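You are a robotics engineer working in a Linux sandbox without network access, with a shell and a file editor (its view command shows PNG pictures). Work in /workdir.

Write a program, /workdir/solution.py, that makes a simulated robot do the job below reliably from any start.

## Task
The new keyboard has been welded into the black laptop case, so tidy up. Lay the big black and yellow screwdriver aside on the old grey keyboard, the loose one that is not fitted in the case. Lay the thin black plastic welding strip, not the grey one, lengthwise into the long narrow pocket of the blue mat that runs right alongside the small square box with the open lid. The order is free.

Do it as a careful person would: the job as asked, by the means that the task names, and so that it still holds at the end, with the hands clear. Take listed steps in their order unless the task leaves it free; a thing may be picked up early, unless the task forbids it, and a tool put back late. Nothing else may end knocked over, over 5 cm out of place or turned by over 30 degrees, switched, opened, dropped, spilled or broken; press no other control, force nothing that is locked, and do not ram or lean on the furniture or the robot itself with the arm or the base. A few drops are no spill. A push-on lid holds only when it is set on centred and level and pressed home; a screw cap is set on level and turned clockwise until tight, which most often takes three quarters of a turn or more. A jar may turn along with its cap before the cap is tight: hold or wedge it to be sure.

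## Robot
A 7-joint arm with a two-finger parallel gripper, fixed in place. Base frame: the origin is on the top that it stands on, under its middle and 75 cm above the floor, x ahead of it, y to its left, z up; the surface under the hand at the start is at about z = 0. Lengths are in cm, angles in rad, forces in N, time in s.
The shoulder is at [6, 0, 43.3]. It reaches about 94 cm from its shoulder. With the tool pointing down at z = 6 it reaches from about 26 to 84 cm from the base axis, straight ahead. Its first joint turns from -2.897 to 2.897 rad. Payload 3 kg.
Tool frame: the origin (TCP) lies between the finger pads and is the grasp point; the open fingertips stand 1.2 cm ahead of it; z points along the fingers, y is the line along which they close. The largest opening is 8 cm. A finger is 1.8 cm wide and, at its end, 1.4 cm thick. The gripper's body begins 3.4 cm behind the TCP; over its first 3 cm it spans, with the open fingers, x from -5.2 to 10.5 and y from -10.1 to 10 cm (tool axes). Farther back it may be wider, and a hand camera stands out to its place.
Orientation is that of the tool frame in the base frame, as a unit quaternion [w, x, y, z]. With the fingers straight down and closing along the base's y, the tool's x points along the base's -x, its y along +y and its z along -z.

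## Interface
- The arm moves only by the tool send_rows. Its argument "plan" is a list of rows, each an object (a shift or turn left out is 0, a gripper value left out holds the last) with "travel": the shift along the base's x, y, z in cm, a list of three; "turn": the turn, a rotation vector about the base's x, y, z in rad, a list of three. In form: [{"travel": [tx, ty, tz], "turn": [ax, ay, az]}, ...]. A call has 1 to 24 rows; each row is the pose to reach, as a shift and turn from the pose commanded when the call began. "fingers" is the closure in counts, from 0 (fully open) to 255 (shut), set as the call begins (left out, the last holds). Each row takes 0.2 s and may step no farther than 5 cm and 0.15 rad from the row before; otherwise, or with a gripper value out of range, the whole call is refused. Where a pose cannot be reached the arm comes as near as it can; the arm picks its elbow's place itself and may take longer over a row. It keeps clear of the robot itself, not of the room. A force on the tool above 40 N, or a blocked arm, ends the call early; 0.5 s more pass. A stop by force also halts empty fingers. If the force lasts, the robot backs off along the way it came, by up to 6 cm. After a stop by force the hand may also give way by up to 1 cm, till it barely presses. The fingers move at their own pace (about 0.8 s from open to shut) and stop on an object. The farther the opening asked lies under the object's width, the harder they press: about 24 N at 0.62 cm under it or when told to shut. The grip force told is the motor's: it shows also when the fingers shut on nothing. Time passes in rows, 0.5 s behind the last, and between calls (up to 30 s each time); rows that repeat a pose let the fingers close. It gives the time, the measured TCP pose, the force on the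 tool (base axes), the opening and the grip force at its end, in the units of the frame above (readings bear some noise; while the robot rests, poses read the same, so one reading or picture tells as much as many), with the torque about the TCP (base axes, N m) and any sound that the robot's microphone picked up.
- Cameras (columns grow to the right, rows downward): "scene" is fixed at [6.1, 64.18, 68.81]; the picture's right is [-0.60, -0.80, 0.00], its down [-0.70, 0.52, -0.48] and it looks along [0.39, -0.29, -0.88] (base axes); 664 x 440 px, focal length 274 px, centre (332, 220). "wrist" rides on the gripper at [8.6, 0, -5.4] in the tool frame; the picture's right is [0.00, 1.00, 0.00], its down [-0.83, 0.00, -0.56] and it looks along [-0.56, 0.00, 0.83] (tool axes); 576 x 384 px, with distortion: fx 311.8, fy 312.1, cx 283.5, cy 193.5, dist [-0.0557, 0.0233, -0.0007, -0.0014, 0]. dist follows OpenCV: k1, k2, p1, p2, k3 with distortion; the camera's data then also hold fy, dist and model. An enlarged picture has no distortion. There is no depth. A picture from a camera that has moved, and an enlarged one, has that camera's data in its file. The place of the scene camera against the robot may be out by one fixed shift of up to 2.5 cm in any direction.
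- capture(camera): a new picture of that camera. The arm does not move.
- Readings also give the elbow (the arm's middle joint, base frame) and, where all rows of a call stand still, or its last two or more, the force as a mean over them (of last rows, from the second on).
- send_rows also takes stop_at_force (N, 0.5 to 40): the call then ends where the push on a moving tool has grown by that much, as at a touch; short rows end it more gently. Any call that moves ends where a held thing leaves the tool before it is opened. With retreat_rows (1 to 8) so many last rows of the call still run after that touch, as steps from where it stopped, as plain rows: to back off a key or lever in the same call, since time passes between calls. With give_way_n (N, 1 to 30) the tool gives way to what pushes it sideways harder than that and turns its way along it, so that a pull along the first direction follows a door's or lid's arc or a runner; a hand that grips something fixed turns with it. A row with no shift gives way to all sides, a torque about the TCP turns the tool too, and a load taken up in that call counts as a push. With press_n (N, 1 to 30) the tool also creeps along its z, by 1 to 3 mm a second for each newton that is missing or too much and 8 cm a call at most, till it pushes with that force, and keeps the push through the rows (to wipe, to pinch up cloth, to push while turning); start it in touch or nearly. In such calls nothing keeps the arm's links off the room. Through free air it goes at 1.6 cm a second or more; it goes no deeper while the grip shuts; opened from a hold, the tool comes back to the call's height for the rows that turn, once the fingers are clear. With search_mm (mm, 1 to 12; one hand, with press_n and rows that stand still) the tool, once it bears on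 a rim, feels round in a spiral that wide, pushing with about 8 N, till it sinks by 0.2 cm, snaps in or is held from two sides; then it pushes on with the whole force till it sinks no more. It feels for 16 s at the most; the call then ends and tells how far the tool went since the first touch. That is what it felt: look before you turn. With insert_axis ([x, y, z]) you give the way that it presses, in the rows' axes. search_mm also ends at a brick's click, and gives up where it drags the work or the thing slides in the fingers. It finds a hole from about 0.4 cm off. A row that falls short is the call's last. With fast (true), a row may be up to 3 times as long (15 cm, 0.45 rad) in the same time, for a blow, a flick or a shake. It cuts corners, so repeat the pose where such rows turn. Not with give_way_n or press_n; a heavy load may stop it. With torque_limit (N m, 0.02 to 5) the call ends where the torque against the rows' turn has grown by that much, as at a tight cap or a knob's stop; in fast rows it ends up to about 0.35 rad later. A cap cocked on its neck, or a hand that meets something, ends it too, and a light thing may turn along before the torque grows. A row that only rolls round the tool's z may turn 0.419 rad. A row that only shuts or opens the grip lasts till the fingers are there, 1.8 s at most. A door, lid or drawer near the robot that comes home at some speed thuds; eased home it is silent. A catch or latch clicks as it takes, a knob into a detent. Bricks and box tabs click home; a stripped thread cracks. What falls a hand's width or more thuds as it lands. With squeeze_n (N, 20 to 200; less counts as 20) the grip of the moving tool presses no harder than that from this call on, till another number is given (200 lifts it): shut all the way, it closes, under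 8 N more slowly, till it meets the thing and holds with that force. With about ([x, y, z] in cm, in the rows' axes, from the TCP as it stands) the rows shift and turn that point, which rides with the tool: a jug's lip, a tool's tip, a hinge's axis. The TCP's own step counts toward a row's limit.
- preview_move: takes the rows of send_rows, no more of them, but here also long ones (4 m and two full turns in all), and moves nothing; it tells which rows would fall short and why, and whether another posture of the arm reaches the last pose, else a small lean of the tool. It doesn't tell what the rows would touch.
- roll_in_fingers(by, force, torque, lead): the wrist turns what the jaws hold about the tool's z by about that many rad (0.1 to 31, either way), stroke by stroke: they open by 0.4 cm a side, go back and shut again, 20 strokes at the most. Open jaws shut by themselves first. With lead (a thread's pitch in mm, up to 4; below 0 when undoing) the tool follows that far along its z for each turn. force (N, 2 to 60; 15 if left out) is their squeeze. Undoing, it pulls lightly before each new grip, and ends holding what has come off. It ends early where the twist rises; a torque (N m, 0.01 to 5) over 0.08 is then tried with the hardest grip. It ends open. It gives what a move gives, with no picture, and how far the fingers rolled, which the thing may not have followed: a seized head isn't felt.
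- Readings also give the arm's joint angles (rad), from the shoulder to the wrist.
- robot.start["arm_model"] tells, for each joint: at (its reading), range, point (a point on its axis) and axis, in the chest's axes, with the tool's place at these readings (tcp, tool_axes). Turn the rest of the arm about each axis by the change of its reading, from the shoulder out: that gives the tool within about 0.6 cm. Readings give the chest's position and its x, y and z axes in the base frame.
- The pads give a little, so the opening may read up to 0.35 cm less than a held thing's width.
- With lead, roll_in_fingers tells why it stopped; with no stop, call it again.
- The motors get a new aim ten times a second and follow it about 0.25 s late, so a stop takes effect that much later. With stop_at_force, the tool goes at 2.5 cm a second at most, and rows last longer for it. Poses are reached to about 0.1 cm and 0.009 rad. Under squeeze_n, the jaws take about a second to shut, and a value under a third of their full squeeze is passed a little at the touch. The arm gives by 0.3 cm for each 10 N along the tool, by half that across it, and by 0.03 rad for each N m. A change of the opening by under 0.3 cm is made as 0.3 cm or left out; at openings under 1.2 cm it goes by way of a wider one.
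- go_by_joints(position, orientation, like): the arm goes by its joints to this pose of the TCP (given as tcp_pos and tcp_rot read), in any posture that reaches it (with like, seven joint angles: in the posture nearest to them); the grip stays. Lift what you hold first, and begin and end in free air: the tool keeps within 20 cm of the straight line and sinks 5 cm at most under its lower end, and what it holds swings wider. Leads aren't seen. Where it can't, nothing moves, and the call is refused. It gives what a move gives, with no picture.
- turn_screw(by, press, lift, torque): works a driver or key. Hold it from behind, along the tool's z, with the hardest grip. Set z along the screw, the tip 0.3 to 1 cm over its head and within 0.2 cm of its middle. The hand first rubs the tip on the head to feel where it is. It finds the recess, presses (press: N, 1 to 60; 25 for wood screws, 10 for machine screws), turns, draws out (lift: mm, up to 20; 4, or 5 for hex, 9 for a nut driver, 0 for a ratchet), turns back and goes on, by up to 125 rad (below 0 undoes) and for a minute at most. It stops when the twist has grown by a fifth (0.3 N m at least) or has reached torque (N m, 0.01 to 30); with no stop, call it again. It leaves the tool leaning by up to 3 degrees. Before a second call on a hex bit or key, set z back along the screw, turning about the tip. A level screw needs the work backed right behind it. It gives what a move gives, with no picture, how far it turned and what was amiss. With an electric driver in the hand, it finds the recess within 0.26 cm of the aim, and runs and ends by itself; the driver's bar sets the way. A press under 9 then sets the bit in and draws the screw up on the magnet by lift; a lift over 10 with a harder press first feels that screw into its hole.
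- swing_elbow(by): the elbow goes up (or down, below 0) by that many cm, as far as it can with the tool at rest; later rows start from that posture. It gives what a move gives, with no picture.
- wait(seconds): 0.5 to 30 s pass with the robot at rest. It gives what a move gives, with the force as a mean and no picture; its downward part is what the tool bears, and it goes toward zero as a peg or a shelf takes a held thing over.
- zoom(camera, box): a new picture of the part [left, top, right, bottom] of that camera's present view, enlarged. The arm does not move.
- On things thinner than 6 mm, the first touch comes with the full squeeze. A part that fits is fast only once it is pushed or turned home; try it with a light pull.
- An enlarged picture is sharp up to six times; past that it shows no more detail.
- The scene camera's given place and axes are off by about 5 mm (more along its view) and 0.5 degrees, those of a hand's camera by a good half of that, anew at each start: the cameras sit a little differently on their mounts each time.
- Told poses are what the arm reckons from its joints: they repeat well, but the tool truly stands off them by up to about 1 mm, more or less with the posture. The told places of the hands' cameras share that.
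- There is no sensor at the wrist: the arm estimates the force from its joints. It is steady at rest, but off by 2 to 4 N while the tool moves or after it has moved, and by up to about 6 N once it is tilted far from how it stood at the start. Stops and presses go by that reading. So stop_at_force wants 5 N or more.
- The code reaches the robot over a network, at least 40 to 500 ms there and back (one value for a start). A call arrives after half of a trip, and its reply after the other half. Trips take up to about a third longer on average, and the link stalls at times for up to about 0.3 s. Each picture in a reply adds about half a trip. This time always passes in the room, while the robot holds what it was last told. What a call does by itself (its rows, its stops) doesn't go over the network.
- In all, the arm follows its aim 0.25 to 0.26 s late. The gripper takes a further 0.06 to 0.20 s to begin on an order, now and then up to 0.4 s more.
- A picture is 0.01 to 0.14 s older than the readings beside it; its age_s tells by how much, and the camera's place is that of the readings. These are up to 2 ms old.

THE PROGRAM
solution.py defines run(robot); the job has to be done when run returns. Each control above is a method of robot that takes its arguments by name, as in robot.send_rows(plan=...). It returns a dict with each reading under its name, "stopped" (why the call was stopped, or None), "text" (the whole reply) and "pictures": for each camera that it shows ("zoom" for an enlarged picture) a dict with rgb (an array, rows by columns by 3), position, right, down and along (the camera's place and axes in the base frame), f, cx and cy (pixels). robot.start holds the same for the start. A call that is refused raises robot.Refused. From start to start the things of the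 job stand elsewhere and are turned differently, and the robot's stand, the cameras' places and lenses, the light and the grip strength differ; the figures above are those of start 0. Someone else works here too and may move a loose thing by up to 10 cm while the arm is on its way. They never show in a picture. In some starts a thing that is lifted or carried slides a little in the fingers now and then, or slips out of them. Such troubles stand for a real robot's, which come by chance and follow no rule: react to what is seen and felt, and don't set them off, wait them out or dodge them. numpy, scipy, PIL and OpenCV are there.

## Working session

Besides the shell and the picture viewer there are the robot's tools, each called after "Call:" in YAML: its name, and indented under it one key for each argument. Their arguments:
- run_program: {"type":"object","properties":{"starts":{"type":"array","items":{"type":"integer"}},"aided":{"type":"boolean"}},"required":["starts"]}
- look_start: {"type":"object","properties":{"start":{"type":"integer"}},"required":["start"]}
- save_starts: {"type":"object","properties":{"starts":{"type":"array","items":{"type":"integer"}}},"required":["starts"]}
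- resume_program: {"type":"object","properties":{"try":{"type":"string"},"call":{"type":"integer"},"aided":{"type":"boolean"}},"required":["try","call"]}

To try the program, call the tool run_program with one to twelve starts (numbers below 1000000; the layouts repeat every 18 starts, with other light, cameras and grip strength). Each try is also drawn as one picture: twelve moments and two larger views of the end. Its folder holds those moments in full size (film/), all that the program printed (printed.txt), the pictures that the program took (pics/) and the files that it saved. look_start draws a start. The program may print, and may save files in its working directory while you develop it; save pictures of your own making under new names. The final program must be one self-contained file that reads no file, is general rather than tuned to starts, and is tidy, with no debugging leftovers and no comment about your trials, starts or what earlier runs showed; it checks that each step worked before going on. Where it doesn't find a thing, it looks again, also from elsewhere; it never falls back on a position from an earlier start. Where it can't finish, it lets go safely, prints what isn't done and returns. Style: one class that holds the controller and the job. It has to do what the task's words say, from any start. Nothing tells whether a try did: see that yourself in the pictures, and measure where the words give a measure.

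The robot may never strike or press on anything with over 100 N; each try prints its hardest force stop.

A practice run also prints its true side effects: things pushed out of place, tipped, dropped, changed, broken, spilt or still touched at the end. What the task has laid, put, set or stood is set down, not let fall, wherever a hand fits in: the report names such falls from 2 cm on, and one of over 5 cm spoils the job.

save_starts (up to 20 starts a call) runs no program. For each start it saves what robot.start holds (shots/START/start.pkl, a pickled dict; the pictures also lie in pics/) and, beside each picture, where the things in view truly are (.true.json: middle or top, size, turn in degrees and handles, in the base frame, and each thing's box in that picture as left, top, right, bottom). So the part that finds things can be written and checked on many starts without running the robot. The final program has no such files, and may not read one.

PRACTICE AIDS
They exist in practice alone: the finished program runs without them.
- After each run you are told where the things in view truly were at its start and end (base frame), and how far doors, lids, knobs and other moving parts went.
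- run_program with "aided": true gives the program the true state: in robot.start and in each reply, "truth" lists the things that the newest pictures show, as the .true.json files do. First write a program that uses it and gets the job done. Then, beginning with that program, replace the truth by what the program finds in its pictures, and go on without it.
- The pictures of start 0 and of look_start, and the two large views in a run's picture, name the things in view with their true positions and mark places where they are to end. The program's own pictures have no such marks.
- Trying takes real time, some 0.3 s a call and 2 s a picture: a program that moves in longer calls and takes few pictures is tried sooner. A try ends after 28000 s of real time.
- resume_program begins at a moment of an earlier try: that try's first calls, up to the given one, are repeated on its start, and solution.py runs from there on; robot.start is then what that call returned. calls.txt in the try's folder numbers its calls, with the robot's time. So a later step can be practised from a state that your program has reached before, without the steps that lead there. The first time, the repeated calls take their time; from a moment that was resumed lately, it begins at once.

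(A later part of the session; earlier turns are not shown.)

Call:
run_program:
  starts: [18,19,20,21,22,23,24,25]
  aided: true

```text
start 18: the program ran to its end; ended at 157 s after 84 calls; force stops 0; side effects: none; picture: runs/015_start18/film.png
truly, at the start (base frame, cm): big flat screwdriver middle [53.7, 9.0, 2.0], turned -115.0 degrees; old laptop keyboard middle [27.9, 47.7, 0.3], turned 6.0 degrees; black plastic strip middle [37.8, 8.2, 0.7], turned 74.0 degrees; long mat pocket top [36.7, 2.3, 0.2], turned 90.0 degrees; small screwdriver middle [28.9, 24.5, 1.7], turned -96.0 degrees; magnifying glass middle [20.0, 22.0, 0.9], turned 95.0 degrees; tweezers arm middle [33.0, 19.6, 1.1], turned to -0.0 degrees (shut 0.0, open 3.0); steel tweezers middle [33.0, 20.1, 0.6], turned 86.0 degrees; keyboard flat lead end middle [48.0, 23.6, 3.3], turned to -0.0 degrees (shut -25.0, open 150.0); sponge middle [30.0, 61.0, 1.6]; steel pry tool middle [39.6, 14.4, 0.4], turned 88.0 degrees; grey plastic strip middle [31.8, 9.2, 0.6], turned 83.0 degrees; keyboard flat lead middle [53.3, 25.4, 2.8], turned to -0.1 degrees (shut -25.0, open 150.0); insulating tape middle [20.0, 63.0, 1.0], turned 90.0 degrees; pliers middle [55.1, 37.3, 0.8], turned 2.0 degrees; silicone repair mat middle [44.3, 11.7, 0.4], turned 90.0 degrees
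truly, at the end (base frame, cm): big flat screwdriver middle [27.1, 47.3, 1.7], turned -176.0 degrees; old laptop keyboard middle [27.8, 47.7, 0.3], turned 6.0 degrees; black plastic strip middle [37.0, 2.2, 0.3], turned 90.0 degrees; long mat pocket top [36.7, 2.3, 0.2], turned 90.0 degrees; sponge middle [30.0, 61.0, 1.6]; insulating tape middle [20.0, 63.0, 1.0], turned 90.0 degrees; tip thermometer middle [44.0, 63.0, 1.6], turned 90.0 degrees; small screwdriver middle [28.9, 24.5, 1.7], turned -96.0 degrees; magnifying glass middle [20.0, 22.0, 0.9], turned 95.0 degrees; pliers middle [55.1, 37.3, 0.8], turned 2.0 degrees; small wooden brush middle [0.0, 55.0, 0.4], turned 90.0 degrees; keyboard flat lead end middle [48.0, 23.6, 3.2], turned to -0.3 degrees (shut -25.0, open 150.0); tweezers arm middle [33.0, 19.6, 1.1], turned to -0.0 degrees (shut 0.0, open 3.0); steel tweezers middle [33.0, 20.1, 0.6], turned 86.0 degrees; keyboard flat lead middle [53.2, 25.4, 2.7], turned to -1.1 degrees (shut -25.0, open 150.0); black parts tray middle [32.0, 87.0, 1.1], turned 90.0 degrees
truly, parts that move: tweezers arm turns from 0 (shut) to 3 (open) degrees: -0 at the start, -0 to -0 on the way, -0 at the end; keyboard flat lead end turns from -25 (shut) to 150 (open) degrees: -0 at the start, -0.3 to -0 on the way, -0.3 at the end; keyboard flat lead turns from -25 (shut) to 150 (open) degrees: -0.1 at the start, -1.1 to -0.1 on the way, -1.1 at the end; second parts box lid turns from 0 (shut) to 186 (open) degrees: -0 at the start, -0 to -0 on the way, -0 at the end; first parts box lid turns from 0 (shut) to 186 (open) degrees: -0 at the start, -0 to -0 on the way, -0 at the end; third parts box lid turns from 0 (shut) to 186 (open) degrees: 185.8 at the start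, 185.8 to 185.8 on the way, 185.8 at the end
Trouble: stopped in row 4: the held thing left the tool; the commanded pose is now the measured one
Done: the screwdriver on the loose keyboard
Done: the black strip in the long pocket

start 19: the program ran to its end; ended at 107 s after 68 calls; force stops 0; side effects: none; picture: runs/015_start19/film.png
truly, at the start (base frame, cm): big flat screwdriver middle [53.7, 4.0, 2.0], turned -115.0 degrees; old laptop keyboard middle [28.7, 40.2, 0.3], turned 170.0 degrees; black plastic strip middle [37.8, 3.2, 0.7], turned 74.0 degrees; long mat pocket top [36.7, -2.7, 0.2], turned 90.0 degrees; keyboard flat lead end middle [48.0, 18.6, 3.3], turned to -0.0 degrees (shut -25.0, open 150.0); keyboard flat lead middle [53.3, 20.4, 2.8], turned to -0.1 degrees (shut -25.0, open 150.0); steel pry tool middle [39.6, 9.4, 0.4], turned 88.0 degrees; silicone repair mat middle [44.3, 6.7, 0.4], turned 90.0 degrees; new laptop keyboard middle [49.8, 5.7, 0.6], turned 90.0 degrees; tweezers arm middle [33.0, 14.6, 1.1], turned to -0.0 degrees (shut 0.0, open 3.0); steel tweezers middle [33.0, 15.1, 0.6], turned 86.0 degrees; laptop top case middle [52.9, 6.0, 0.6], turned 90.0 degrees; small screwdriver middle [28.9, 19.5, 1.7], turned -96.0 degrees; pliers middle [55.1, 32.3, 0.8], turned 2.0 degrees; grey plastic strip middle [31.8, 4.2, 0.6], turned 83.0 degrees; magnifying glass middle [20.0, 17.0, 0.9], turned 95.0 degrees
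truly, at the end (base frame, cm): big flat screwdriver middle [28.2, 39.9, 1.7], turned 168.0 degrees; old laptop keyboard middle [28.7, 40.2, 0.3], turned 170.0 degrees; black plastic strip middle [37.0, -2.7, 0.3], turned 90.0 degrees; long mat pocket top [36.7, -2.7, 0.2], turned 90.0 degrees; sponge middle [30.0, 56.0, 1.6]; insulating tape middle [20.0, 58.0, 1.0], turned 90.0 degrees; tip thermometer middle [44.0, 58.0, 1.6], turned 90.0 degrees; small screwdriver middle [28.9, 19.5, 1.7], turned -96.0 degrees; thermometer switch middle [48.8, 60.3, 3.1], turned to -12.0 degrees (shut -12.0, open 12.0); pliers middle [55.1, 32.3, 0.8], turned 2.0 degrees; magnifying glass middle [20.0, 17.0, 0.9], turned 95.0 degrees; keyboard flat lead end middle [48.0, 18.6, 3.3], turned to -0.1 degrees (shut -25.0, open 150.0); tweezers arm middle [33.0, 14.6, 1.1], turned to -0.0 degrees (shut 0.0, open 3.0); steel tweezers middle [33.0, 15.1, 0.6], turned 86.0 degrees; torch middle [18.0, 70.0, 2.2], turned 90.0 degrees; keyboard flat lead middle [53.3, 20.4, 2.7], turned to -0.4 degrees (shut -25.0, open 150.0)
truly, parts that move: keyboard flat lead end turns from -25 (shut) to 150 (open) degrees: -0 at the start, -0.1 to -0 on the way, -0.1 at the end; keyboard flat lead turns from -25 (shut) to 150 (open) degrees: -0.1 at the start, -0.4 to -0.1 on the way, -0.4 at the end; tweezers arm turns from 0 (shut) to 3 (open) degrees: -0 at the start, -0 to -0 on the way, -0 at the end; second parts box lid turns from 0 (shut) to 186 (open) degrees: -0 at the start, -0 to -0 on the way, -0 at the end; first parts box lid turns from 0 (shut) to 186 (open) degrees: -0 at the start, -0 to -0 on the way, -0 at the end; third parts box lid turns from 0 (shut) to 186 (open) degrees: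 185.6 at the start, 185.6 to 185.8 on the way, 185.8 at the end; thermometer switch turns from -12 (shut) to 12 (open) degrees: -12 at the start, -12 to -12 on the way, -12 at the end
Done: the screwdriver on the loose keyboard
Done: the black strip in the long pocket

start 20: the program ran to its end; ended at 102 s after 74 calls; force stops 0; side effects: none; picture: runs/015_start20/film.png
truly, at the start (base frame, cm): big flat screwdriver middle [53.7, 9.0, 2.0], turned -115.0 degrees; old laptop keyboard middle [43.5, 49.1, 0.3], turned -178.0 degrees; black plastic strip middle [37.8, 8.1, 0.7], turned 74.0 degrees; long mat pocket top [36.7, 2.3, 0.2], turned 90.0 degrees; keyboard flat lead end middle [48.0, 23.5, 3.3], turned to -0.0 degrees (shut -25.0, open 150.0); keyboard flat lead middle [53.3, 25.3, 2.8], turned to -0.1 degrees (shut -25.0, open 150.0); pliers middle [55.1, 37.2, 0.8], turned 2.0 degrees; small screwdriver middle [28.9, 24.5, 1.7], turned -96.0 degrees; tweezers arm middle [33.0, 19.6, 1.1], turned to -0.0 degrees (shut 0.0, open 3.0); steel tweezers middle [33.0, 20.1, 0.6], turned 86.0 degrees; steel pry tool middle [39.6, 14.4, 0.4], turned 88.0 degrees; silicone repair mat middle [44.3, 11.7, 0.4], turned 90.0 degrees; new laptop keyboard middle [49.8, 10.7, 0.6], turned 90.0 degrees; laptop top case middle [52.9, 11.0, 0.6], turned 90.0 degrees; magnifying glass middle [20.0, 22.0, 0.9], turned 95.0 degrees; grey plastic strip middle [31.8, 9.1, 0.6], turned 83.0 degrees
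truly, at the end (base frame, cm): big flat screwdriver middle [43.6, 48.2, 1.7], turned -178.0 degrees; old laptop keyboard middle [43.5, 49.1, 0.3], turned -178.0 degrees; black plastic strip middle [36.9, 2.3, 0.3], turned 90.0 degrees; long mat pocket top [36.7, 2.3, 0.2], turned 90.0 degrees; tip thermometer middle [44.0, 63.0, 1.6], turned 90.0 degrees; thermometer switch middle [48.8, 65.3, 3.1], turned to -12.0 degrees (shut -12.0, open 12.0); pliers middle [55.1, 37.2, 0.8], turned 2.0 degrees; sponge middle [30.0, 61.0, 1.6]; keyboard flat lead end middle [48.0, 23.5, 3.3], turned to -0.1 degrees (shut -25.0, open 150.0); keyboard flat lead middle [53.3, 25.3, 2.7], turned to -0.4 degrees (shut -25.0, open 150.0); small screwdriver middle [28.9, 24.5, 1.7], turned -96.0 degrees; insulating tape middle [20.0, 63.0, 1.0], turned 90.0 degrees; tweezers arm middle [33.0, 19.6, 1.1], turned to -0.0 degrees (shut 0.0, open 3.0); steel tweezers middle [33.0, 20.1, 0.6], turned 86.0 degrees; magnifying glass middle [20.0, 22.0, 0.9], turned 95.0 degrees; steel pry tool middle [39.6, 14.4, 0.4], turned 88.0 degrees
truly, parts that move: keyboard flat lead end turns from -25 (shut) to 150 (open) degrees: -0 at the start, -0.1 to -0 on the way, -0.1 at the end; keyboard flat lead turns from -25 (shut) to 150 (open) degrees: -0.1 at the start, -0.4 to -0.1 on the way, -0.4 at the end; tweezers arm turns from 0 (shut) to 3 (open) degrees: -0 at the start, -0 to -0 on the way, -0 at the end; second parts box lid turns from 0 (shut) to 186 (open) degrees: -0 at the start, -0 to -0 on the way, -0 at the end; first parts box lid turns from 0 (shut) to 186 (open) degrees: -0 at the start, -0 to -0 on the way, -0 at the end; third parts box lid turns from 0 (shut) to 186 (open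) degrees: 185.6 at the start, 185.6 to 185.8 on the way, 185.8 at the end; thermometer switch turns from -12 (shut) to 12 (open) degrees: -12 at the start, -12 to -12 on the way, -12 at the end
Done: the screwdriver on the loose keyboard
Done: the black strip in the long pocket

start 21: the program ran to its end; ended at 97 s after 64 calls; force stops 0; side effects: none; picture: runs/015_start21/film.png
truly, at the start (base frame, cm): big flat screwdriver middle [53.7, 4.0, 2.0], turned -115.0 degrees; old laptop keyboard middle [21.5, 39.7, 0.3], turned -176.0 degrees; black plastic strip middle [37.8, 3.2, 0.7], turned 74.0 degrees; long mat pocket top [36.7, -2.7, 0.2], turned 90.0 degrees; keyboard flat lead end middle [48.0, 18.6, 3.3], turned to -0.0 degrees (shut -25.0, open 150.0); keyboard flat lead middle [53.3, 20.4, 2.8], turned to -0.1 degrees (shut -25.0, open 150.0); new laptop keyboard middle [49.8, 5.7, 0.6], turned 90.0 degrees; laptop top case middle [52.9, 6.0, 0.6], turned 90.0 degrees; steel pry tool middle [39.6, 9.4, 0.4], turned 88.0 degrees; silicone repair mat middle [44.3, 6.7, 0.4], turned 90.0 degrees; tweezers arm middle [33.0, 14.6, 1.1], turned to -0.0 degrees (shut 0.0, open 3.0); pliers middle [55.1, 32.3, 0.8], turned 2.0 degrees; grey plastic strip middle [31.8, 4.2, 0.6], turned 83.0 degrees; small screwdriver middle [28.9, 19.5, 1.7], turned -96.0 degrees; second parts box lid middle [32.0, -6.6, 0.9], turned to -0.0 degrees (shut 0.0, open 186.0); third parts box lid middle [25.0, -2.5, 0.5], turned to 185.6 degrees (shut 0.0, open 186.0)
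truly, at the end (base frame, cm): big flat screwdriver middle [21.3, 39.5, 1.7], turned -179.0 degrees; old laptop keyboard middle [21.5, 39.7, 0.3], turned -176.0 degrees; black plastic strip middle [36.9, -2.6, 0.3], turned 90.0 degrees; long mat pocket top [36.7, -2.7, 0.2], turned 90.0 degrees; sponge middle [30.0, 56.0, 1.6]; insulating tape middle [20.0, 58.0, 1.0], turned 90.0 degrees; small screwdriver middle [28.9, 19.5, 1.7], turned -96.0 degrees; magnifying glass middle [20.0, 17.0, 0.9], turned 95.0 degrees; tip thermometer middle [44.0, 58.0, 1.6], turned 90.0 degrees; small wooden brush middle [0.0, 50.0, 0.4], turned 90.0 degrees; torch middle [18.0, 70.0, 2.2], turned 90.0 degrees; tweezers arm middle [33.0, 14.6, 1.1], turned to -0.0 degrees (shut 0.0, open 3.0); steel tweezers middle [33.0, 15.1, 0.6], turned 86.0 degrees; memory module middle [27.4, 75.0, 0.6], turned 93.0 degrees; pliers middle [55.1, 32.3, 0.8], turned 2.0 degrees; memory module middle [32.2, 75.0, 0.6], turned 90.0 degrees
truly, parts that move: keyboard flat lead end turns from -25 (shut) to 150 (open) degrees: -0 at the start, -0.1 to -0 on the way, -0.1 at the end; keyboard flat lead turns from -25 (shut) to 150 (open) degrees: -0.1 at the start, -0.3 to -0.1 on the way, -0.3 at the end; tweezers arm turns from 0 (shut) to 3 (open) degrees: -0 at the start, -0 to -0 on the way, -0 at the end; second parts box lid turns from 0 (shut) to 186 (open) degrees: -0 at the start, -0 to -0 on the way, -0 at the end; third parts box lid turns from 0 (shut) to 186 (open) degrees: 185.6 at the start, 185.6 to 185.8 on the way, 185.8 at the end; first parts box lid turns from 0 (shut) to 186 (open) degrees: -0 at the start, -0 to -0 on the way, -0 at the end
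Done: the screwdriver on the loose keyboard
Done: the black strip in the long pocket

start 22: the program ran to its end; ended at 104 s after 73 calls; force stops 0; side effects: none; picture: runs/015_start22/film.png
truly, at the start (base frame, cm): big flat screwdriver middle [53.7, 9.0, 2.0], turned -115.0 degrees; old laptop keyboard middle [47.0, 48.0, 0.3], turned 176.0 degrees; black plastic strip middle [37.8, 8.1, 0.7], turned 74.0 degrees; long mat pocket top [36.7, 2.3, 0.2], turned 90.0 degrees; new laptop keyboard middle [49.8, 10.7, 0.6], turned 90.0 degrees; laptop top case middle [52.9, 11.0, 0.6], turned 90.0 degrees; silicone repair mat middle [44.3, 11.7, 0.4], turned 90.0 degrees; keyboard flat lead end middle [48.0, 23.5, 3.3], turned to -0.0 degrees (shut -25.0, open 150.0); steel pry tool middle [39.6, 14.4, 0.4], turned 88.0 degrees; green soldering iron middle [53.9, -15.0, 1.4], turned 108.0 degrees; keyboard flat lead middle [53.3, 25.3, 2.8], turned to -0.1 degrees (shut -25.0, open 150.0); second parts box lid middle [32.0, -1.6, 0.9], turned to -0.0 degrees (shut 0.0, open 186.0); grey plastic strip middle [31.8, 9.1, 0.6], turned 83.0 degrees; first parts box lid middle [32.0, -6.1, 0.9], turned to -0.0 degrees (shut 0.0, open 186.0); steel bracket middle [41.5, -14.2, 0.1], turned 90.0 degrees; tweezers arm middle [33.0, 19.6, 1.1], turned to -0.0 degrees (shut 0.0, open 3.0)
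truly, at the end (base frame, cm): big flat screwdriver middle [44.8, 47.9, 1.7], turned 175.0 degrees; old laptop keyboard middle [47.1, 48.1, 0.3], turned 176.0 degrees; black plastic strip middle [37.0, 2.3, 0.3], turned 90.0 degrees; long mat pocket top [36.7, 2.3, 0.2], turned 90.0 degrees; pliers middle [55.1, 37.2, 0.8], turned 2.0 degrees; tip thermometer middle [44.0, 63.0, 1.6], turned 90.0 degrees; thermometer switch middle [48.8, 65.3, 3.1], turned to -12.0 degrees (shut -12.0, open 12.0); keyboard flat lead end middle [48.0, 23.5, 3.3], turned to -0.0 degrees (shut -25.0, open 150.0); keyboard flat lead middle [53.3, 25.3, 2.8], turned to -0.2 degrees (shut -25.0, open 150.0); sponge middle [30.0, 61.0, 1.6]; small screwdriver middle [28.9, 24.5, 1.7], turned -96.0 degrees; tweezers arm middle [33.0, 19.6, 1.1], turned to -0.0 degrees (shut 0.0, open 3.0); steel tweezers middle [33.0, 20.1, 0.6], turned 86.0 degrees; insulating tape middle [20.0, 63.0, 1.0], turned 90.0 degrees; steel pry tool middle [39.6, 14.4, 0.4], turned 88.0 degrees; magnifying glass middle [20.0, 22.0, 0.9], turned 95.0 degrees
truly, parts that move: keyboard flat lead end turns from -25 (shut) to 150 (open) degrees: -0 at the start, -0 to -0 on the way, -0 at the end; keyboard flat lead turns from -25 (shut) to 150 (open) degrees: -0.1 at the start, -0.2 to -0.1 on the way, -0.2 at the end; second parts box lid turns from 0 (shut) to 186 (open) degrees: -0 at the start, -0 to -0 on the way, -0 at the end; first parts box lid turns from 0 (shut) to 186 (open) degrees: -0 at the start, -0 to -0 on the way, -0 at the end; tweezers arm turns from 0 (shut) to 3 (open) degrees: -0 at the start, -0 to -0 on the way, -0 at the end; thermometer switch turns from -12 (shut) to 12 (open) degrees: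 -12 at the start, -12 to -12 on the way, -12 at the end; third parts box lid turns from 0 (shut) to 186 (open) degrees: 185.6 at the start, 185.6 to 185.7 on the way, 185.7 at the end
Done: the screwdriver on the loose keyboard
Done: the black strip in the long pocket

start 23: the program ran to its end; ended at 129 s after 67 calls; force stops 0; side effects: none; picture: runs/015_start23/film.png
truly, at the start (base frame, cm): big flat screwdriver middle [53.7, 9.0, 2.0], turned -115.0 degrees; old laptop keyboard middle [25.0, 46.4, 0.3], turned 13.0 degrees; black plastic strip middle [37.8, 8.2, 0.7], turned 74.0 degrees; long mat pocket top [36.7, 2.3, 0.2], turned 90.0 degrees; laptop top case middle [52.9, 11.0, 0.6], turned 90.0 degrees; new laptop keyboard middle [49.8, 10.7, 0.6], turned 90.0 degrees; silicone repair mat middle [44.3, 11.7, 0.4], turned 90.0 degrees; green soldering iron middle [53.9, -15.0, 1.4], turned 108.0 degrees; keyboard flat lead end middle [48.0, 23.6, 3.3], turned to -0.0 degrees (shut -25.0, open 150.0); keyboard flat lead middle [53.3, 25.4, 2.8], turned to -0.1 degrees (shut -25.0, open 150.0); steel pry tool middle [39.6, 14.4, 0.4], turned 88.0 degrees; steel bracket middle [41.5, -14.2, 0.1], turned 90.0 degrees; second parts box lid middle [32.0, -1.6, 0.9], turned to -0.0 degrees (shut 0.0, open 186.0); grey plastic strip middle [31.8, 9.2, 0.6], turned 83.0 degrees; first parts box lid middle [32.0, -6.1, 0.9], turned to -0.0 degrees (shut 0.0, open 186.0); tweezers arm middle [33.0, 19.6, 1.1], turned to -0.0 degrees (shut 0.0, open 3.0)
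truly, at the end (base frame, cm): big flat screwdriver middle [24.4, 46.1, 1.7], turned -168.0 degrees; old laptop keyboard middle [25.0, 46.4, 0.3], turned 13.0 degrees; black plastic strip middle [37.0, 2.3, 0.3], turned 90.0 degrees; long mat pocket top [36.7, 2.3, 0.2], turned 90.0 degrees; sponge middle [30.0, 61.0, 1.6]; insulating tape middle [20.0, 63.0, 1.0], turned 90.0 degrees; tip thermometer middle [44.0, 63.0, 1.6], turned 90.0 degrees; small screwdriver middle [28.9, 24.5, 1.7], turned -96.0 degrees; thermometer switch middle [48.8, 65.3, 3.1], turned to -12.0 degrees (shut -12.0, open 12.0); magnifying glass middle [20.0, 22.0, 0.9], turned 95.0 degrees; torch middle [18.0, 75.0, 2.2], turned 90.0 degrees; small wooden brush middle [0.0, 55.0, 0.4], turned 90.0 degrees; tweezers arm middle [32.9, 19.6, 1.1], turned to -0.0 degrees (shut 0.0, open 3.0); pliers middle [55.1, 37.3, 0.8], turned 2.0 degrees; steel tweezers middle [33.0, 20.1, 0.6], turned 86.0 degrees; keyboard flat lead end middle [48.0, 23.5, 3.2], turned to -0.2 degrees (shut -25.0, open 150.0)
truly, parts that move: keyboard flat lead end turns from -25 (shut) to 150 (open) degrees: -0 at the start, -0.2 to -0 on the way, -0.2 at the end; keyboard flat lead turns from -25 (shut) to 150 (open) degrees: -0.1 at the start, -1 to -0.1 on the way, -1 at the end; second parts box lid turns from 0 (shut) to 186 (open) degrees: -0 at the start, -0 to -0 on the way, -0 at the end; first parts box lid turns from 0 (shut) to 186 (open) degrees: -0 at the start, -0 to -0 on the way, -0 at the end; tweezers arm turns from 0 (shut) to 3 (open) degrees: -0 at the start, -0 to -0 on the way, -0 at the end; thermometer switch turns from -12 (shut) to 12 (open) degrees: -12 at the start, -12 to -12 on the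 way, -12 at the end; third parts box lid turns from 0 (shut) to 186 (open) degrees: 185.8 at the start, 185.8 to 185.8 on the way, 185.8 at the end
Done: the screwdriver on the loose keyboard
Done: the black strip in the long pocket

start 24: the program ran to its end; ended at 96 s after 63 calls; force stops 0; side effects: none; picture: runs/015_start24/film.png
truly, at the start (base frame, cm): big flat screwdriver middle [53.7, 9.0, 2.0], turned -115.0 degrees; old laptop keyboard middle [44.5, 48.4, 0.3], turned 5.0 degrees; black plastic strip middle [37.8, 8.2, 0.7], turned 74.0 degrees; long mat pocket top [36.7, 2.3, 0.2], turned 90.0 degrees; keyboard flat lead end middle [48.0, 23.6, 3.3], turned to -0.0 degrees (shut -25.0, open 150.0); keyboard flat lead middle [53.3, 25.4, 2.8], turned to -0.1 degrees (shut -25.0, open 150.0); pliers middle [55.1, 37.3, 0.8], turned 2.0 degrees; small screwdriver middle [28.9, 24.5, 1.7], turned -96.0 degrees; tweezers arm middle [33.0, 19.6, 1.1], turned to -0.0 degrees (shut 0.0, open 3.0); steel pry tool middle [39.6, 14.4, 0.4], turned 88.0 degrees; new laptop keyboard middle [49.8, 10.7, 0.6], turned 90.0 degrees; silicone repair mat middle [44.3, 11.7, 0.4], turned 90.0 degrees; laptop top case middle [52.9, 11.0, 0.6], turned 90.0 degrees; grey plastic strip middle [31.8, 9.2, 0.6], turned 83.0 degrees; magnifying glass middle [20.0, 22.0, 0.9], turned 95.0 degrees; tip thermometer middle [44.0, 63.0, 1.6], turned 90.0 degrees
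truly, at the end (base frame, cm): big flat screwdriver middle [43.8, 48.3, 1.7], turned -177.0 degrees; old laptop keyboard middle [44.5, 48.4, 0.3], turned 5.0 degrees; black plastic strip middle [37.0, 2.3, 0.3], turned 90.0 degrees; long mat pocket top [36.7, 2.3, 0.2], turned 90.0 degrees; tip thermometer middle [44.0, 63.0, 1.6], turned 90.0 degrees; pliers middle [55.1, 37.3, 0.8], turned 2.0 degrees; thermometer switch middle [48.8, 65.3, 3.1], turned to -12.0 degrees (shut -12.0, open 12.0); sponge middle [30.0, 61.0, 1.6]; keyboard flat lead end middle [48.0, 23.6, 3.3], turned to -0.0 degrees (shut -25.0, open 150.0); keyboard flat lead middle [53.2, 25.4, 2.7], turned to -0.3 degrees (shut -25.0, open 150.0); small screwdriver middle [28.9, 24.5, 1.7], turned -96.0 degrees; insulating tape middle [20.0, 63.0, 1.0], turned 90.0 degrees; tweezers arm middle [33.0, 19.6, 1.1], turned to -0.0 degrees (shut 0.0, open 3.0); magnifying glass middle [20.0, 22.0, 0.9], turned 95.0 degrees; steel pry tool middle [39.6, 14.4, 0.4], turned 88.0 degrees; memory module middle [37.0, 80.0, 0.6], turned 87.0 degrees
truly, parts that move: keyboard flat lead end turns from -25 (shut) to 150 (open) degrees: -0 at the start, -0 to -0 on the way, -0 at the end; keyboard flat lead turns from -25 (shut) to 150 (open) degrees: -0.1 at the start, -0.3 to -0.1 on the way, -0.3 at the end; tweezers arm turns from 0 (shut) to 3 (open) degrees: -0 at the start, -0 to -0 on the way, -0 at the end; second parts box lid turns from 0 (shut) to 186 (open) degrees: -0 at the start, -0 to -0 on the way, -0 at the end; first parts box lid turns from 0 (shut) to 186 (open) degrees: -0 at the start, -0 to -0 on the way, -0 at the end; third parts box lid turns from 0 (shut) to 186 (open) degrees: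 185.6 at the start, 185.6 to 185.8 on the way, 185.8 at the end; thermometer switch turns from -12 (shut) to 12 (open) degrees: -12 at the start, -12 to -12 on the way, -12 at the end
Done: the screwdriver on the loose keyboard
Done: the black strip in the long pocket

start 25: the program ran to its end; ended at 101 s after 68 calls; force stops 0; side effects: none; picture: runs/015_start25/film.png
truly, at the start (base frame, cm): big flat screwdriver middle [53.7, 4.0, 2.0], turned -115.0 degrees; old laptop keyboard middle [27.9, 40.8, 0.3], turned 176.0 degrees; black plastic strip middle [37.8, 3.1, 0.7], turned 74.0 degrees; long mat pocket top [36.7, -2.7, 0.2], turned 90.0 degrees; keyboard flat lead end middle [48.0, 18.5, 3.3], turned to -0.0 degrees (shut -25.0, open 150.0); keyboard flat lead middle [53.3, 20.3, 2.8], turned to -0.1 degrees (shut -25.0, open 150.0); small screwdriver middle [28.9, 19.5, 1.7], turned -96.0 degrees; tweezers arm middle [33.0, 14.6, 1.1], turned to -0.0 degrees (shut 0.0, open 3.0); pliers middle [55.1, 32.2, 0.8], turned 2.0 degrees; steel tweezers middle [33.0, 15.1, 0.6], turned 86.0 degrees; steel pry tool middle [39.6, 9.4, 0.4], turned 88.0 degrees; silicone repair mat middle [44.3, 6.7, 0.4], turned 90.0 degrees; new laptop keyboard middle [49.8, 5.7, 0.6], turned 90.0 degrees; laptop top case middle [52.9, 6.0, 0.6], turned 90.0 degrees; grey plastic strip middle [31.8, 4.1, 0.6], turned 83.0 degrees; magnifying glass middle [20.0, 17.0, 0.9], turned 95.0 degrees
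truly, at the end (base frame, cm): big flat screwdriver middle [27.9, 41.7, 1.7], turned 175.0 degrees; old laptop keyboard middle [27.9, 40.8, 0.3], turned 176.0 degrees; black plastic strip middle [36.9, -2.7, 0.3], turned 90.0 degrees; long mat pocket top [36.7, -2.7, 0.2], turned 90.0 degrees; sponge middle [30.0, 56.0, 1.6]; insulating tape middle [20.0, 58.0, 1.0], turned 90.0 degrees; tip thermometer middle [44.0, 58.0, 1.6], turned 90.0 degrees; small screwdriver middle [28.9, 19.5, 1.7], turned -96.0 degrees; thermometer switch middle [48.8, 60.3, 3.1], turned to -12.0 degrees (shut -12.0, open 12.0); magnifying glass middle [20.0, 17.0, 0.9], turned 95.0 degrees; pliers middle [55.1, 32.2, 0.8], turned 2.0 degrees; torch middle [18.0, 70.0, 2.2], turned 90.0 degrees; keyboard flat lead end middle [48.0, 18.5, 3.2], turned to -0.1 degrees (shut -25.0, open 150.0); tweezers arm middle [33.0, 14.6, 1.1], turned to -0.0 degrees (shut 0.0, open 3.0); steel tweezers middle [33.0, 15.1, 0.6], turned 86.0 degrees; small wooden brush middle [0.0, 50.0, 0.4], turned 90.0 degrees
truly, parts that move: keyboard flat lead end turns from -25 (shut) to 150 (open) degrees: -0 at the start, -0.1 to -0 on the way, -0.1 at the end; keyboard flat lead turns from -25 (shut) to 150 (open) degrees: -0.1 at the start, -0.2 to -0.1 on the way, -0.2 at the end; tweezers arm turns from 0 (shut) to 3 (open) degrees: -0 at the start, -0 to -0 on the way, -0 at the end; second parts box lid turns from 0 (shut) to 186 (open) degrees: -0 at the start, -0 to -0 on the way, -0 at the end; first parts box lid turns from 0 (shut) to 186 (open) degrees: -0 at the start, -0 to -0 on the way, -0 at the end; third parts box lid turns from 0 (shut) to 186 (open) degrees: 185.6 at the start, 185.6 to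 185.8 on the way, 185.8 at the end; thermometer switch turns from -12 (shut) to 12 (open) degrees: -12 at the start, -12 to -12 on the way, -12 at the end
Done: the screwdriver on the loose keyboard
Done: the black strip in the long pocket
```

```bash
cd /workdir; ls; wc -l src/*; cat build.sh; cat src/00_head.py src/10_const.py src/20_camera.py
```

```text
__pycache__
build.sh
cal.py
cal0.npy
cal2.py
cal_1.npy
cal_10.npy
cal_2.npy
cal_3.npy
cal_4.npy
cal_5.npy
col1.py
col2.py
dev.py
e1.py
e2.py
e3.py
e4.py
e5.py
e6.py
final.py
lg.sh
lib.py
m.png
mk.sh
mont.py
off.py
pics
pk.py
runs
shots
solution.py
src
src_v0
start0
t.py
t1.py
t10.py
t11.py
t12.py
t2.py
t3.py
t4.py
t5.py
t6.py
t7.py
t8.py
t9.py
tab.py
u1.py
u2.py
u2.txt
u3.py
u4.py
u5.py
u5.txt
u6.py
u7.py
vis.py
   17 src/00_head.py
   57 src/10_const.py
  214 src/20_camera.py
   78 src/30_mat.py
   56 src/40_strip.py
  109 src/50_driver.py
  128 src/60_motion.py
  323 src/70_job.py
    2 src/80_run.py
  984 total
#!/bin/bash
cd /workdir; cat src/[0-9]*.py > final.py
if [ "$1" = dev ]; then cat final.py dev.py > solution.py; else cp final.py solution.py; fi
python -m py_compile solution.py && wc -l solution.py
"""Tidy the bench: the big screwdriver goes onto the loose keyboard, the black strip into the mat's long pocket.

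Lengths are in cm and angles in rad. A flat pose is (x, y, heading) in the base frame.
"""
import itertools
import math

import cv2
import numpy as np
from scipy import ndimage
from scipy.optimize import least_squares
from scipy.spatial.transform import Rotation


class TidyBench:
    """The controller and the job."""

    # The hand, in the tool frame; on the fingers, y is counted outward from a pad's face.
    CAMERA, CAMERA_TILT = np.array([8.6, 0.0, -5.4]), 0.597
    TIP, TIP_HALF_WIDTH, FINGER_DEPTH, OPEN = 1.2, 0.85, 1.45, 8.0
    FINGER_EDGES = (((0.88, 0.925, -0.55), (0.81, 0.96, 0.85)), ((0.88, 1.415, -0.55), (0.80, 1.465, 0.8)),
                    ((-0.875, 0.1, -0.6), (-0.875, 0.8, -0.6)), ((0.62, 0.15, 1.09), (0.62, 0.85, 1.09)))
    FINGER_HULLS = (((-0.08, 1.1), (1.6, 1.1), (-0.08, -0.7), (1.6, -0.7)),
                    ((0.7, -0.5), (1.8, -0.5), (2.0, -3.4), (3.3, -3.4)))
    # The wrist's range of headings, from the direction in which the arm reaches out.
    WRIST_RANGE = (-1.95, 3.5)

    # The mat's frame starts in the middle of the long pocket: along the pocket, and across it toward the boxes.
    # A box is (along from, along to, across from, across to[, height]); the last part is the open lid.
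    MAT_PARTS = ((-13.0, 32.1, -23.4, 6.6), (-10.85, 32.1, 6.05, 8.3), (-1.75, 2.25, 8.3, 14.8))
    MAT_AND_CASE = (-13.0, 31.5, -30.5, 7.5)
    MAT_RELIEF = ((-13.0, 32.1, -23.4, 8.3, 0.2), (-10.7, 27.5, -2.1, -1.6, 0.6), (-10.7, -10.1, -23.4, 1.6, 0.6),
                  (-5.9, -5.42, -1.6, 1.6, 0.6), (5.42, 5.9, -1.6, 1.6, 0.6), (12.4, 13.4, -0.3, 1.6, 0.6),
                  (13.2, 27.5, -1.6, -0.3, 0.6), (27.3, 32.1, -23.4, 8.3, 0.6), (-10.8, 12.05, 1.6, 8.3, 0.8),
                  (12.05, 27.3, 6.05, 8.3, 0.8), (-10.8, -1.8, 1.6, 8.3, 1.0), (-9.2, -7.8, 1.1, 1.6, 1.0),
                  (-5.1, -3.7, 1.1, 1.6, 1.0))
    # A rim runs from (along, across) to (along, across) at a height, with its hollow on the right.
    MAT_RIMS = ((5.2, -1.6, -5.2, -1.6, 0.6), (-5.42, -1.4, -5.42, 1.0, 0.6), (-1.4, 1.6, 5.2, 1.6, 0.83),
                (5.42, 1.0, 5.42, -1.4, 0.6), (-6.1, -1.6, -9.9, -1.6, 0.6), (-10.12, -1.4, -10.12, 1.0, 0.6),
                (-5.92, 1.0, -5.92, -1.4, 0.6), (12.0, -1.6, 6.1, -1.6, 0.6), (5.9, -1.4, 5.9, 1.0, 0.6),
                (6.1, 1.6, 12.0, 1.6, 0.83), (1.85, 2.23, -1.45, 2.23, 0.83), (-1.45, 6.46, 1.85, 6.46, 0.83),
                (2.05, 6.2, 2.05, 2.45, 0.83), (11.3, 2.23, 2.8, 2.23, 0.83), (2.56, 2.45, 2.56, 6.5, 0.83),
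                (2.8, 6.76, 11.3, 6.76, 0.83), (11.5, 6.5, 11.5, 2.45, 0.83))
    RIB, CLUTTER = 0.6, 1.1

    # Half lengths and half widths.
    POCKET, STRIP, KEYBOARD = np.array([5.42, 1.6]), np.array([4.81, 0.85]), np.array([15.5, 5.8])
    STRIP_THICKNESS, KEYBOARD_TOP = 0.2, 0.5
    # The strip lies a little off the pocket's middle, clear of the lid's tab that juts over it.
    STRIP_GOAL, STRIP_OPENING = np.array([0.0, -0.25, 0.0]), 2.2

    # The screwdriver's parts, from its middle toward the butt.
    COLLAR, NECK, HANDLE, CAP = (-0.1, 0.9), (1.3, 2.9), (1.1, 10.7), (10.9, 11.65)
    # Where along the handle and how wide open the fingers come down; the next way is tried when one is blocked.
    DRIVER_GRIPS = ((4.5, 5.5), (7.0, 4.7), (2.5, 4.5), (4.8, 4.5), (9.0, 4.5))
    DRIVER_AXIS, DRIVER_GRIP_HEIGHT, CARRY_HEIGHT = 1.9, 2.25, 6.1

    FINE, RIM_DOUBT = 0.15, 0.08
    SWEEP = ((48, 0), (40, 28), (20, 46), (55, 45), (40, -25))
    ATTEMPTS = 9

    def __init__(self, robot):
        self.robot = robot
        self.reading = robot.start
        self.mount = np.zeros(4)
        self.calibrated = False
        self.opening_to_release = None
        self.mat = self.keyboard = self.keyboard_holes = self.driver = self.strip = self.clutter = None
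        self.first_view = self.make_view(robot.start["pictures"]["wrist"], True)
        self.driver_grips = itertools.cycle(self.DRIVER_GRIPS)
        self.driver_grip = next(self.driver_grips)
        self.blocked_grips = []
        self.nudged = False

    # ------------------------------------------------------------------ geometry

    @staticmethod
    def wrap(angle, period=2 * math.pi):
        return (angle + period / 2) % period - period / 2

    @staticmethod
    def to_base(pose, points):
        """Points (along, across[, height]) of a thing at a flat pose, in the base frame."""
        out = np.array(points, float)
        c, s = math.cos(pose[2]), math.sin(pose[2])
        out[..., :2] = out[..., :2] @ np.array([[c, s], [-s, c]]) + pose[:2]
        return out

    @staticmethod
    def to_local(pose, points):
        out = np.array(points, float)
        c, s = math.cos(pose[2]), math.sin(pose[2])
        out[..., :2] = (out[..., :2] - pose[:2]) @ np.array([[c, -s], [s, c]])
        return out

    @classmethod
    def compose(cls, pose, inner):
        """The flat pose of a thing whose pose is given relative to another's."""
        return np.append(cls.to_base(pose, inner[:2]), pose[2] + inner[2])

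    @classmethod
    def relative(cls, pose, other):
        return np.append(cls.to_local(pose, other[:2]), cls.wrap(other[2] - pose[2]))

    @classmethod
    def inverse(cls, pose):
        return cls.relative(pose, np.zeros(3))

    @staticmethod
    def lattice(along, across, height=0.0):
        a, b = np.meshgrid(along, across, indexing="ij")
        return np.stack([a, b, np.full(a.shape, float(height))], -1)

    @staticmethod
    def edge_points(segments, spacing):
        """Evenly spaced points on line segments, and the direction of the line at each."""
        points, ways = [], []
        for a, b in np.array(segments, float):
            length = np.linalg.norm(b - a)
            count = max(2, round(length / spacing))
            points.append(a + np.outer((np.arange(count) + 0.5) / count, b - a))
            ways.append(np.tile((b - a) / length, (count, 1)))
        return np.concatenate(points), np.concatenate(ways)

    # ------------------------------------------------------------------ pictures

    def make_view(self, picture, on_hand):
        """A picture with its camera, and the mask of its pixels that no finger covers."""
        u, _, v = np.linalg.svd(np.array([picture["right"], picture["down"], picture["along"]], float))
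        view = {"rgb": np.asarray(picture["rgb"], np.float32), "at": np.array(picture["position"], float),
                "axes": u @ v, "focal": np.array([picture["f"], picture.get("fy", picture["f"])]),
                "centre": np.array([picture["cx"], picture["cy"]]),
                "lens": np.array(picture.get("dist", np.zeros(5)), float)}
        view["clear"] = np.pad(np.ones(np.subtract(view["rgb"].shape[:2], 4), np.uint8), 2)
        if on_hand:
            view = self.remount(view, self.mount)
            for part in self.FINGER_HULLS:
                for finger in self.on_fingers([(x, y, z) for x in (-1.0, 1.0) for y, z in part]):
                    outline = cv2.convexHull(self.project(view, finger).round().astype(np.int32))
                    cv2.fillConvexPoly(view["clear"], outline, 0)
        return view

    def on_fingers(self, points):
        """Where these points of a finger are now in the base frame, for each of the two fingers."""
        spread = np.array(points) + (0, self.reading["width"] / 2, 0)
        return [self.tcp() + self.tool().apply(spread * (1, side, 1)) for side in (-1, 1)]

    def look(self, camera="wrist"):
        return self.make_view(self.robot.capture(camera=camera)["pictures"][camera], camera == "wrist")

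    @staticmethod
    def remount(view, change):
        """The view with its camera shifted along its own axes and rolled about its line of sight."""
        roll = Rotation.from_rotvec([0, 0, -change[3]]).as_matrix()
        return {**view, "at": view["at"] + change[:3] @ view["axes"], "axes": roll @ view["axes"]}

    @staticmethod
    def project(view, points):
        """Pixels of base-frame points; those far outside the field of view land outside the picture."""
        d = (np.asarray(points, float) - view["at"]) @ view["axes"].T
        depth = np.maximum(d[..., 2], 1e-3)
        x, y = d[..., 0] / depth, d[..., 1] / depth
        k1, k2, p1, p2, _ = view["lens"]
        r2 = np.minimum(x * x + y * y, 4.0)
        gain = 1 + k1 * r2 + k2 * r2 * r2
        bent = np.stack([x * gain + 2 * p1 * x * y + p2 * (r2 + 2 * x * x),
                         y * gain + 2 * p2 * x * y + p1 * (r2 + 2 * y * y)], -1)
        return np.where(d[..., 2:] > 1, bent * view["focal"] + view["centre"], -999.0)

    @staticmethod
    def sample(image, pixels):
        """The image's values at pixels given in an array of any shape; zero outside the picture."""
        grid = np.clip(pixels, -999, 9999).astype(np.float32).reshape(-1, 2)
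        padded = np.pad(grid, ((0, -len(grid) % 512), (0, 0))).reshape(-1, 512, 2)
        values = cv2.remap(image.astype(np.float32, copy=False), padded, None, cv2.INTER_LINEAR)
        return values.reshape(-1, *image.shape[2:])[:len(grid)].reshape(pixels.shape[:-1] + image.shape[2:])

    def top_view(self, view, centre, half, step, height):
        """The picture seen straight from above on a level plane: colours, what is seen, and the cells' places."""
        ticks = np.arange(-half, half, step)
        places = self.lattice(centre[0] + ticks, centre[1] + ticks, height)
        pixels = self.project(view, places)
        return self.sample(view["rgb"], pixels), self.sample(view["clear"], pixels) > 0.99, places

    @staticmethod
    def blue(rgb):
        """How much each pixel has the mat's colour, from 0 to 1."""
        excess = rgb[..., 2] - rgb[..., 0]
        return np.clip((excess / (rgb[..., 2] + rgb[..., 0] + 12) - 0.16) / 0.16, 0, 1)

    @staticmethod
    def best_placement(layers, angles, places, allowed=True, combine=np.add.reduce):
        """Slides and turns templates over their maps; gives the best allowed flat pose and its score.

        Each layer is a map and a template at the map's scale, with its origin in the middle."""
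        best, best_score = np.zeros(3), -np.inf
        for angle in angles:
            scores = []
            for image, template in layers:
                middle = (template.shape[0] - 1) / 2
                turn = cv2.getRotationMatrix2D((middle, middle), math.degrees(angle), 1)
                turned = cv2.warpAffine(template.astype(np.float32), turn, template.shape)
                scores.append(cv2.filter2D(image.astype(np.float32), -1, turned, borderType=cv2.BORDER_CONSTANT))
            score = np.where(allowed, combine(scores), -np.inf)
            cell = np.unravel_index(np.argmax(score), score.shape)
            if score[cell] > best_score:
                best, best_score = np.array([*places[cell][:2], angle]), float(score[cell])
        return best, best_score

    @classmethod
    def template_grid(cls, half, step):
        """The cells of a square template, as points (along, across, 0)."""
        ticks = np.arange(-round(half / step), round(half / step) + 1) * step
        return cls.lattice(ticks, ticks)

    @staticmethod
    def within(points, box, margin=0.0):
        """Which points lie in a box given as (along from, along to, across from, across to)."""
        along, across = points[..., 0], points[..., 1]
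        return (along > box[0] - margin) & (along < box[1] + margin) & (across > box[2] - margin) & (across < box[3] + margin)

    @classmethod
    def within_half(cls, points, half, margin=0.0):
        return cls.within(points, (-half[0], half[0], -half[1], half[1]), margin)

    @staticmethod
    def mean_over(cells):
        """The template that takes the mean over these cells."""
        return cells / cells.sum()

    def edge_normals(self, view, points, ways):
        """Pixels of edge points, and the unit vectors toward the left of each edge's way as seen in the picture."""
        pixels = self.project(view, points)
        run = self.project(view, points + 0.05 * ways) - pixels
        return pixels, run[..., ::-1] * [1, -1] / (np.linalg.norm(run, axis=-1, keepdims=True) + 1e-9)

    def fit_edges(self, model, image, mask, guess, spread, reaches, least, signed=True):
        """Fits a wire model to the image's edges; gives its parameters and the share of points that lie on one.

        model(parameters) gives a view, points and their ways. With signed, the image is brighter on the left of
        each way. spread says how far each parameter may plausibly be from the guess, reaches how many pixels to
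        search in each round, and least how steep an edge has to be."""
        guess = fitted = np.array(guess, float)
        for reach in reaches:
            pixels, normals = self.edge_normals(*model(fitted))
            shifts = np.arange(-reach - 1, reach + 1.01, 0.25)
            lines = pixels[:, None] + shifts[:, None] * normals[:, None]
            slope = ndimage.gaussian_filter1d(self.sample(image, lines), 3.0, axis=1, order=1, mode="nearest") * 4
            slope = slope if signed else np.linalg.norm(slope, axis=2)
            nearby = slope * np.exp(-0.5 * (shifts / reach) ** 2) * (np.abs(shifts) <= reach)
            rows, peak = np.arange(len(pixels)), np.argmax(nearby, 1)
            for _ in range(3):
                uphill = np.sign(np.gradient(slope, axis=1)[rows, peak]).astype(int)
                peak = np.clip(peak + uphill * (slope[rows, np.clip(peak + uphill, 0, len(shifts) - 1)] > slope[rows, peak]),
                               1, len(shifts) - 2)
            seen = self.sample(mask, lines).min(1) > 0.99
            use = seen & (slope[rows, peak] > least)
            if use.sum() < 12:
                return fitted, 0.0
            found = lines[rows, peak][use]

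            def misses(parameters):
                view, points, _ = model(parameters)
                return np.sum((self.project(view, points[use]) - found) * normals[use], 1)

            def cost(parameters, soft=max(0.6, reach / 3), weight=math.sqrt(100 / use.sum())):
                return np.append(weight * soft * np.arctan(misses(parameters) / soft), (parameters - guess) / spread)

            fitted = least_squares(cost, fitted, x_scale=spread, max_nfev=15).x
        return fitted, np.sum(np.abs(misses(fitted)) < 1.2) / max(seen.sum(), 0.2 * len(seen))

    def calibrate(self, views):
        """Finds how the hand camera sits on its mount from where it sees the open fingers; the last view is fresh."""
        edges = np.reshape(self.on_fingers(np.reshape(self.FINGER_EDGES, (-1, 3))), (-1, 2, 3))
        points, ways = self.edge_points(edges, 0.08)
        images = np.concatenate([np.sqrt(view["rgb"]) for view in views], 2)
        slopes = [ndimage.gaussian_gradient_magnitude(np.sqrt(view["rgb"].mean(2)), 1.2) for view in views]
        lasting = np.mean(np.minimum(slopes, 0.8), 0)
        ticks = np.arange(-0.9, 0.91, 0.05)
        shifts = np.stack(np.meshgrid(ticks, ticks, np.arange(-1.5, 1.51, 0.1)), -1).reshape(-1, 3)
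        pixels = self.project(views[-1], points[None, ::2] - (shifts @ views[-1]["axes"])[:, None])
        guess = np.append(shifts[np.argmax(self.sample(lasting, pixels).mean(1))], 0.0)
        change, share = self.fit_edges(lambda c: (self.remount(views[-1], c), points, ways), images,
                                       np.ones(lasting.shape), guess, np.array([0.3, 0.3, 0.3, 0.01]),
                                       (4, 2.5, 2), 0.2, signed=False)
        if share > 0.7:
            self.mount, self.calibrated = change, True
```

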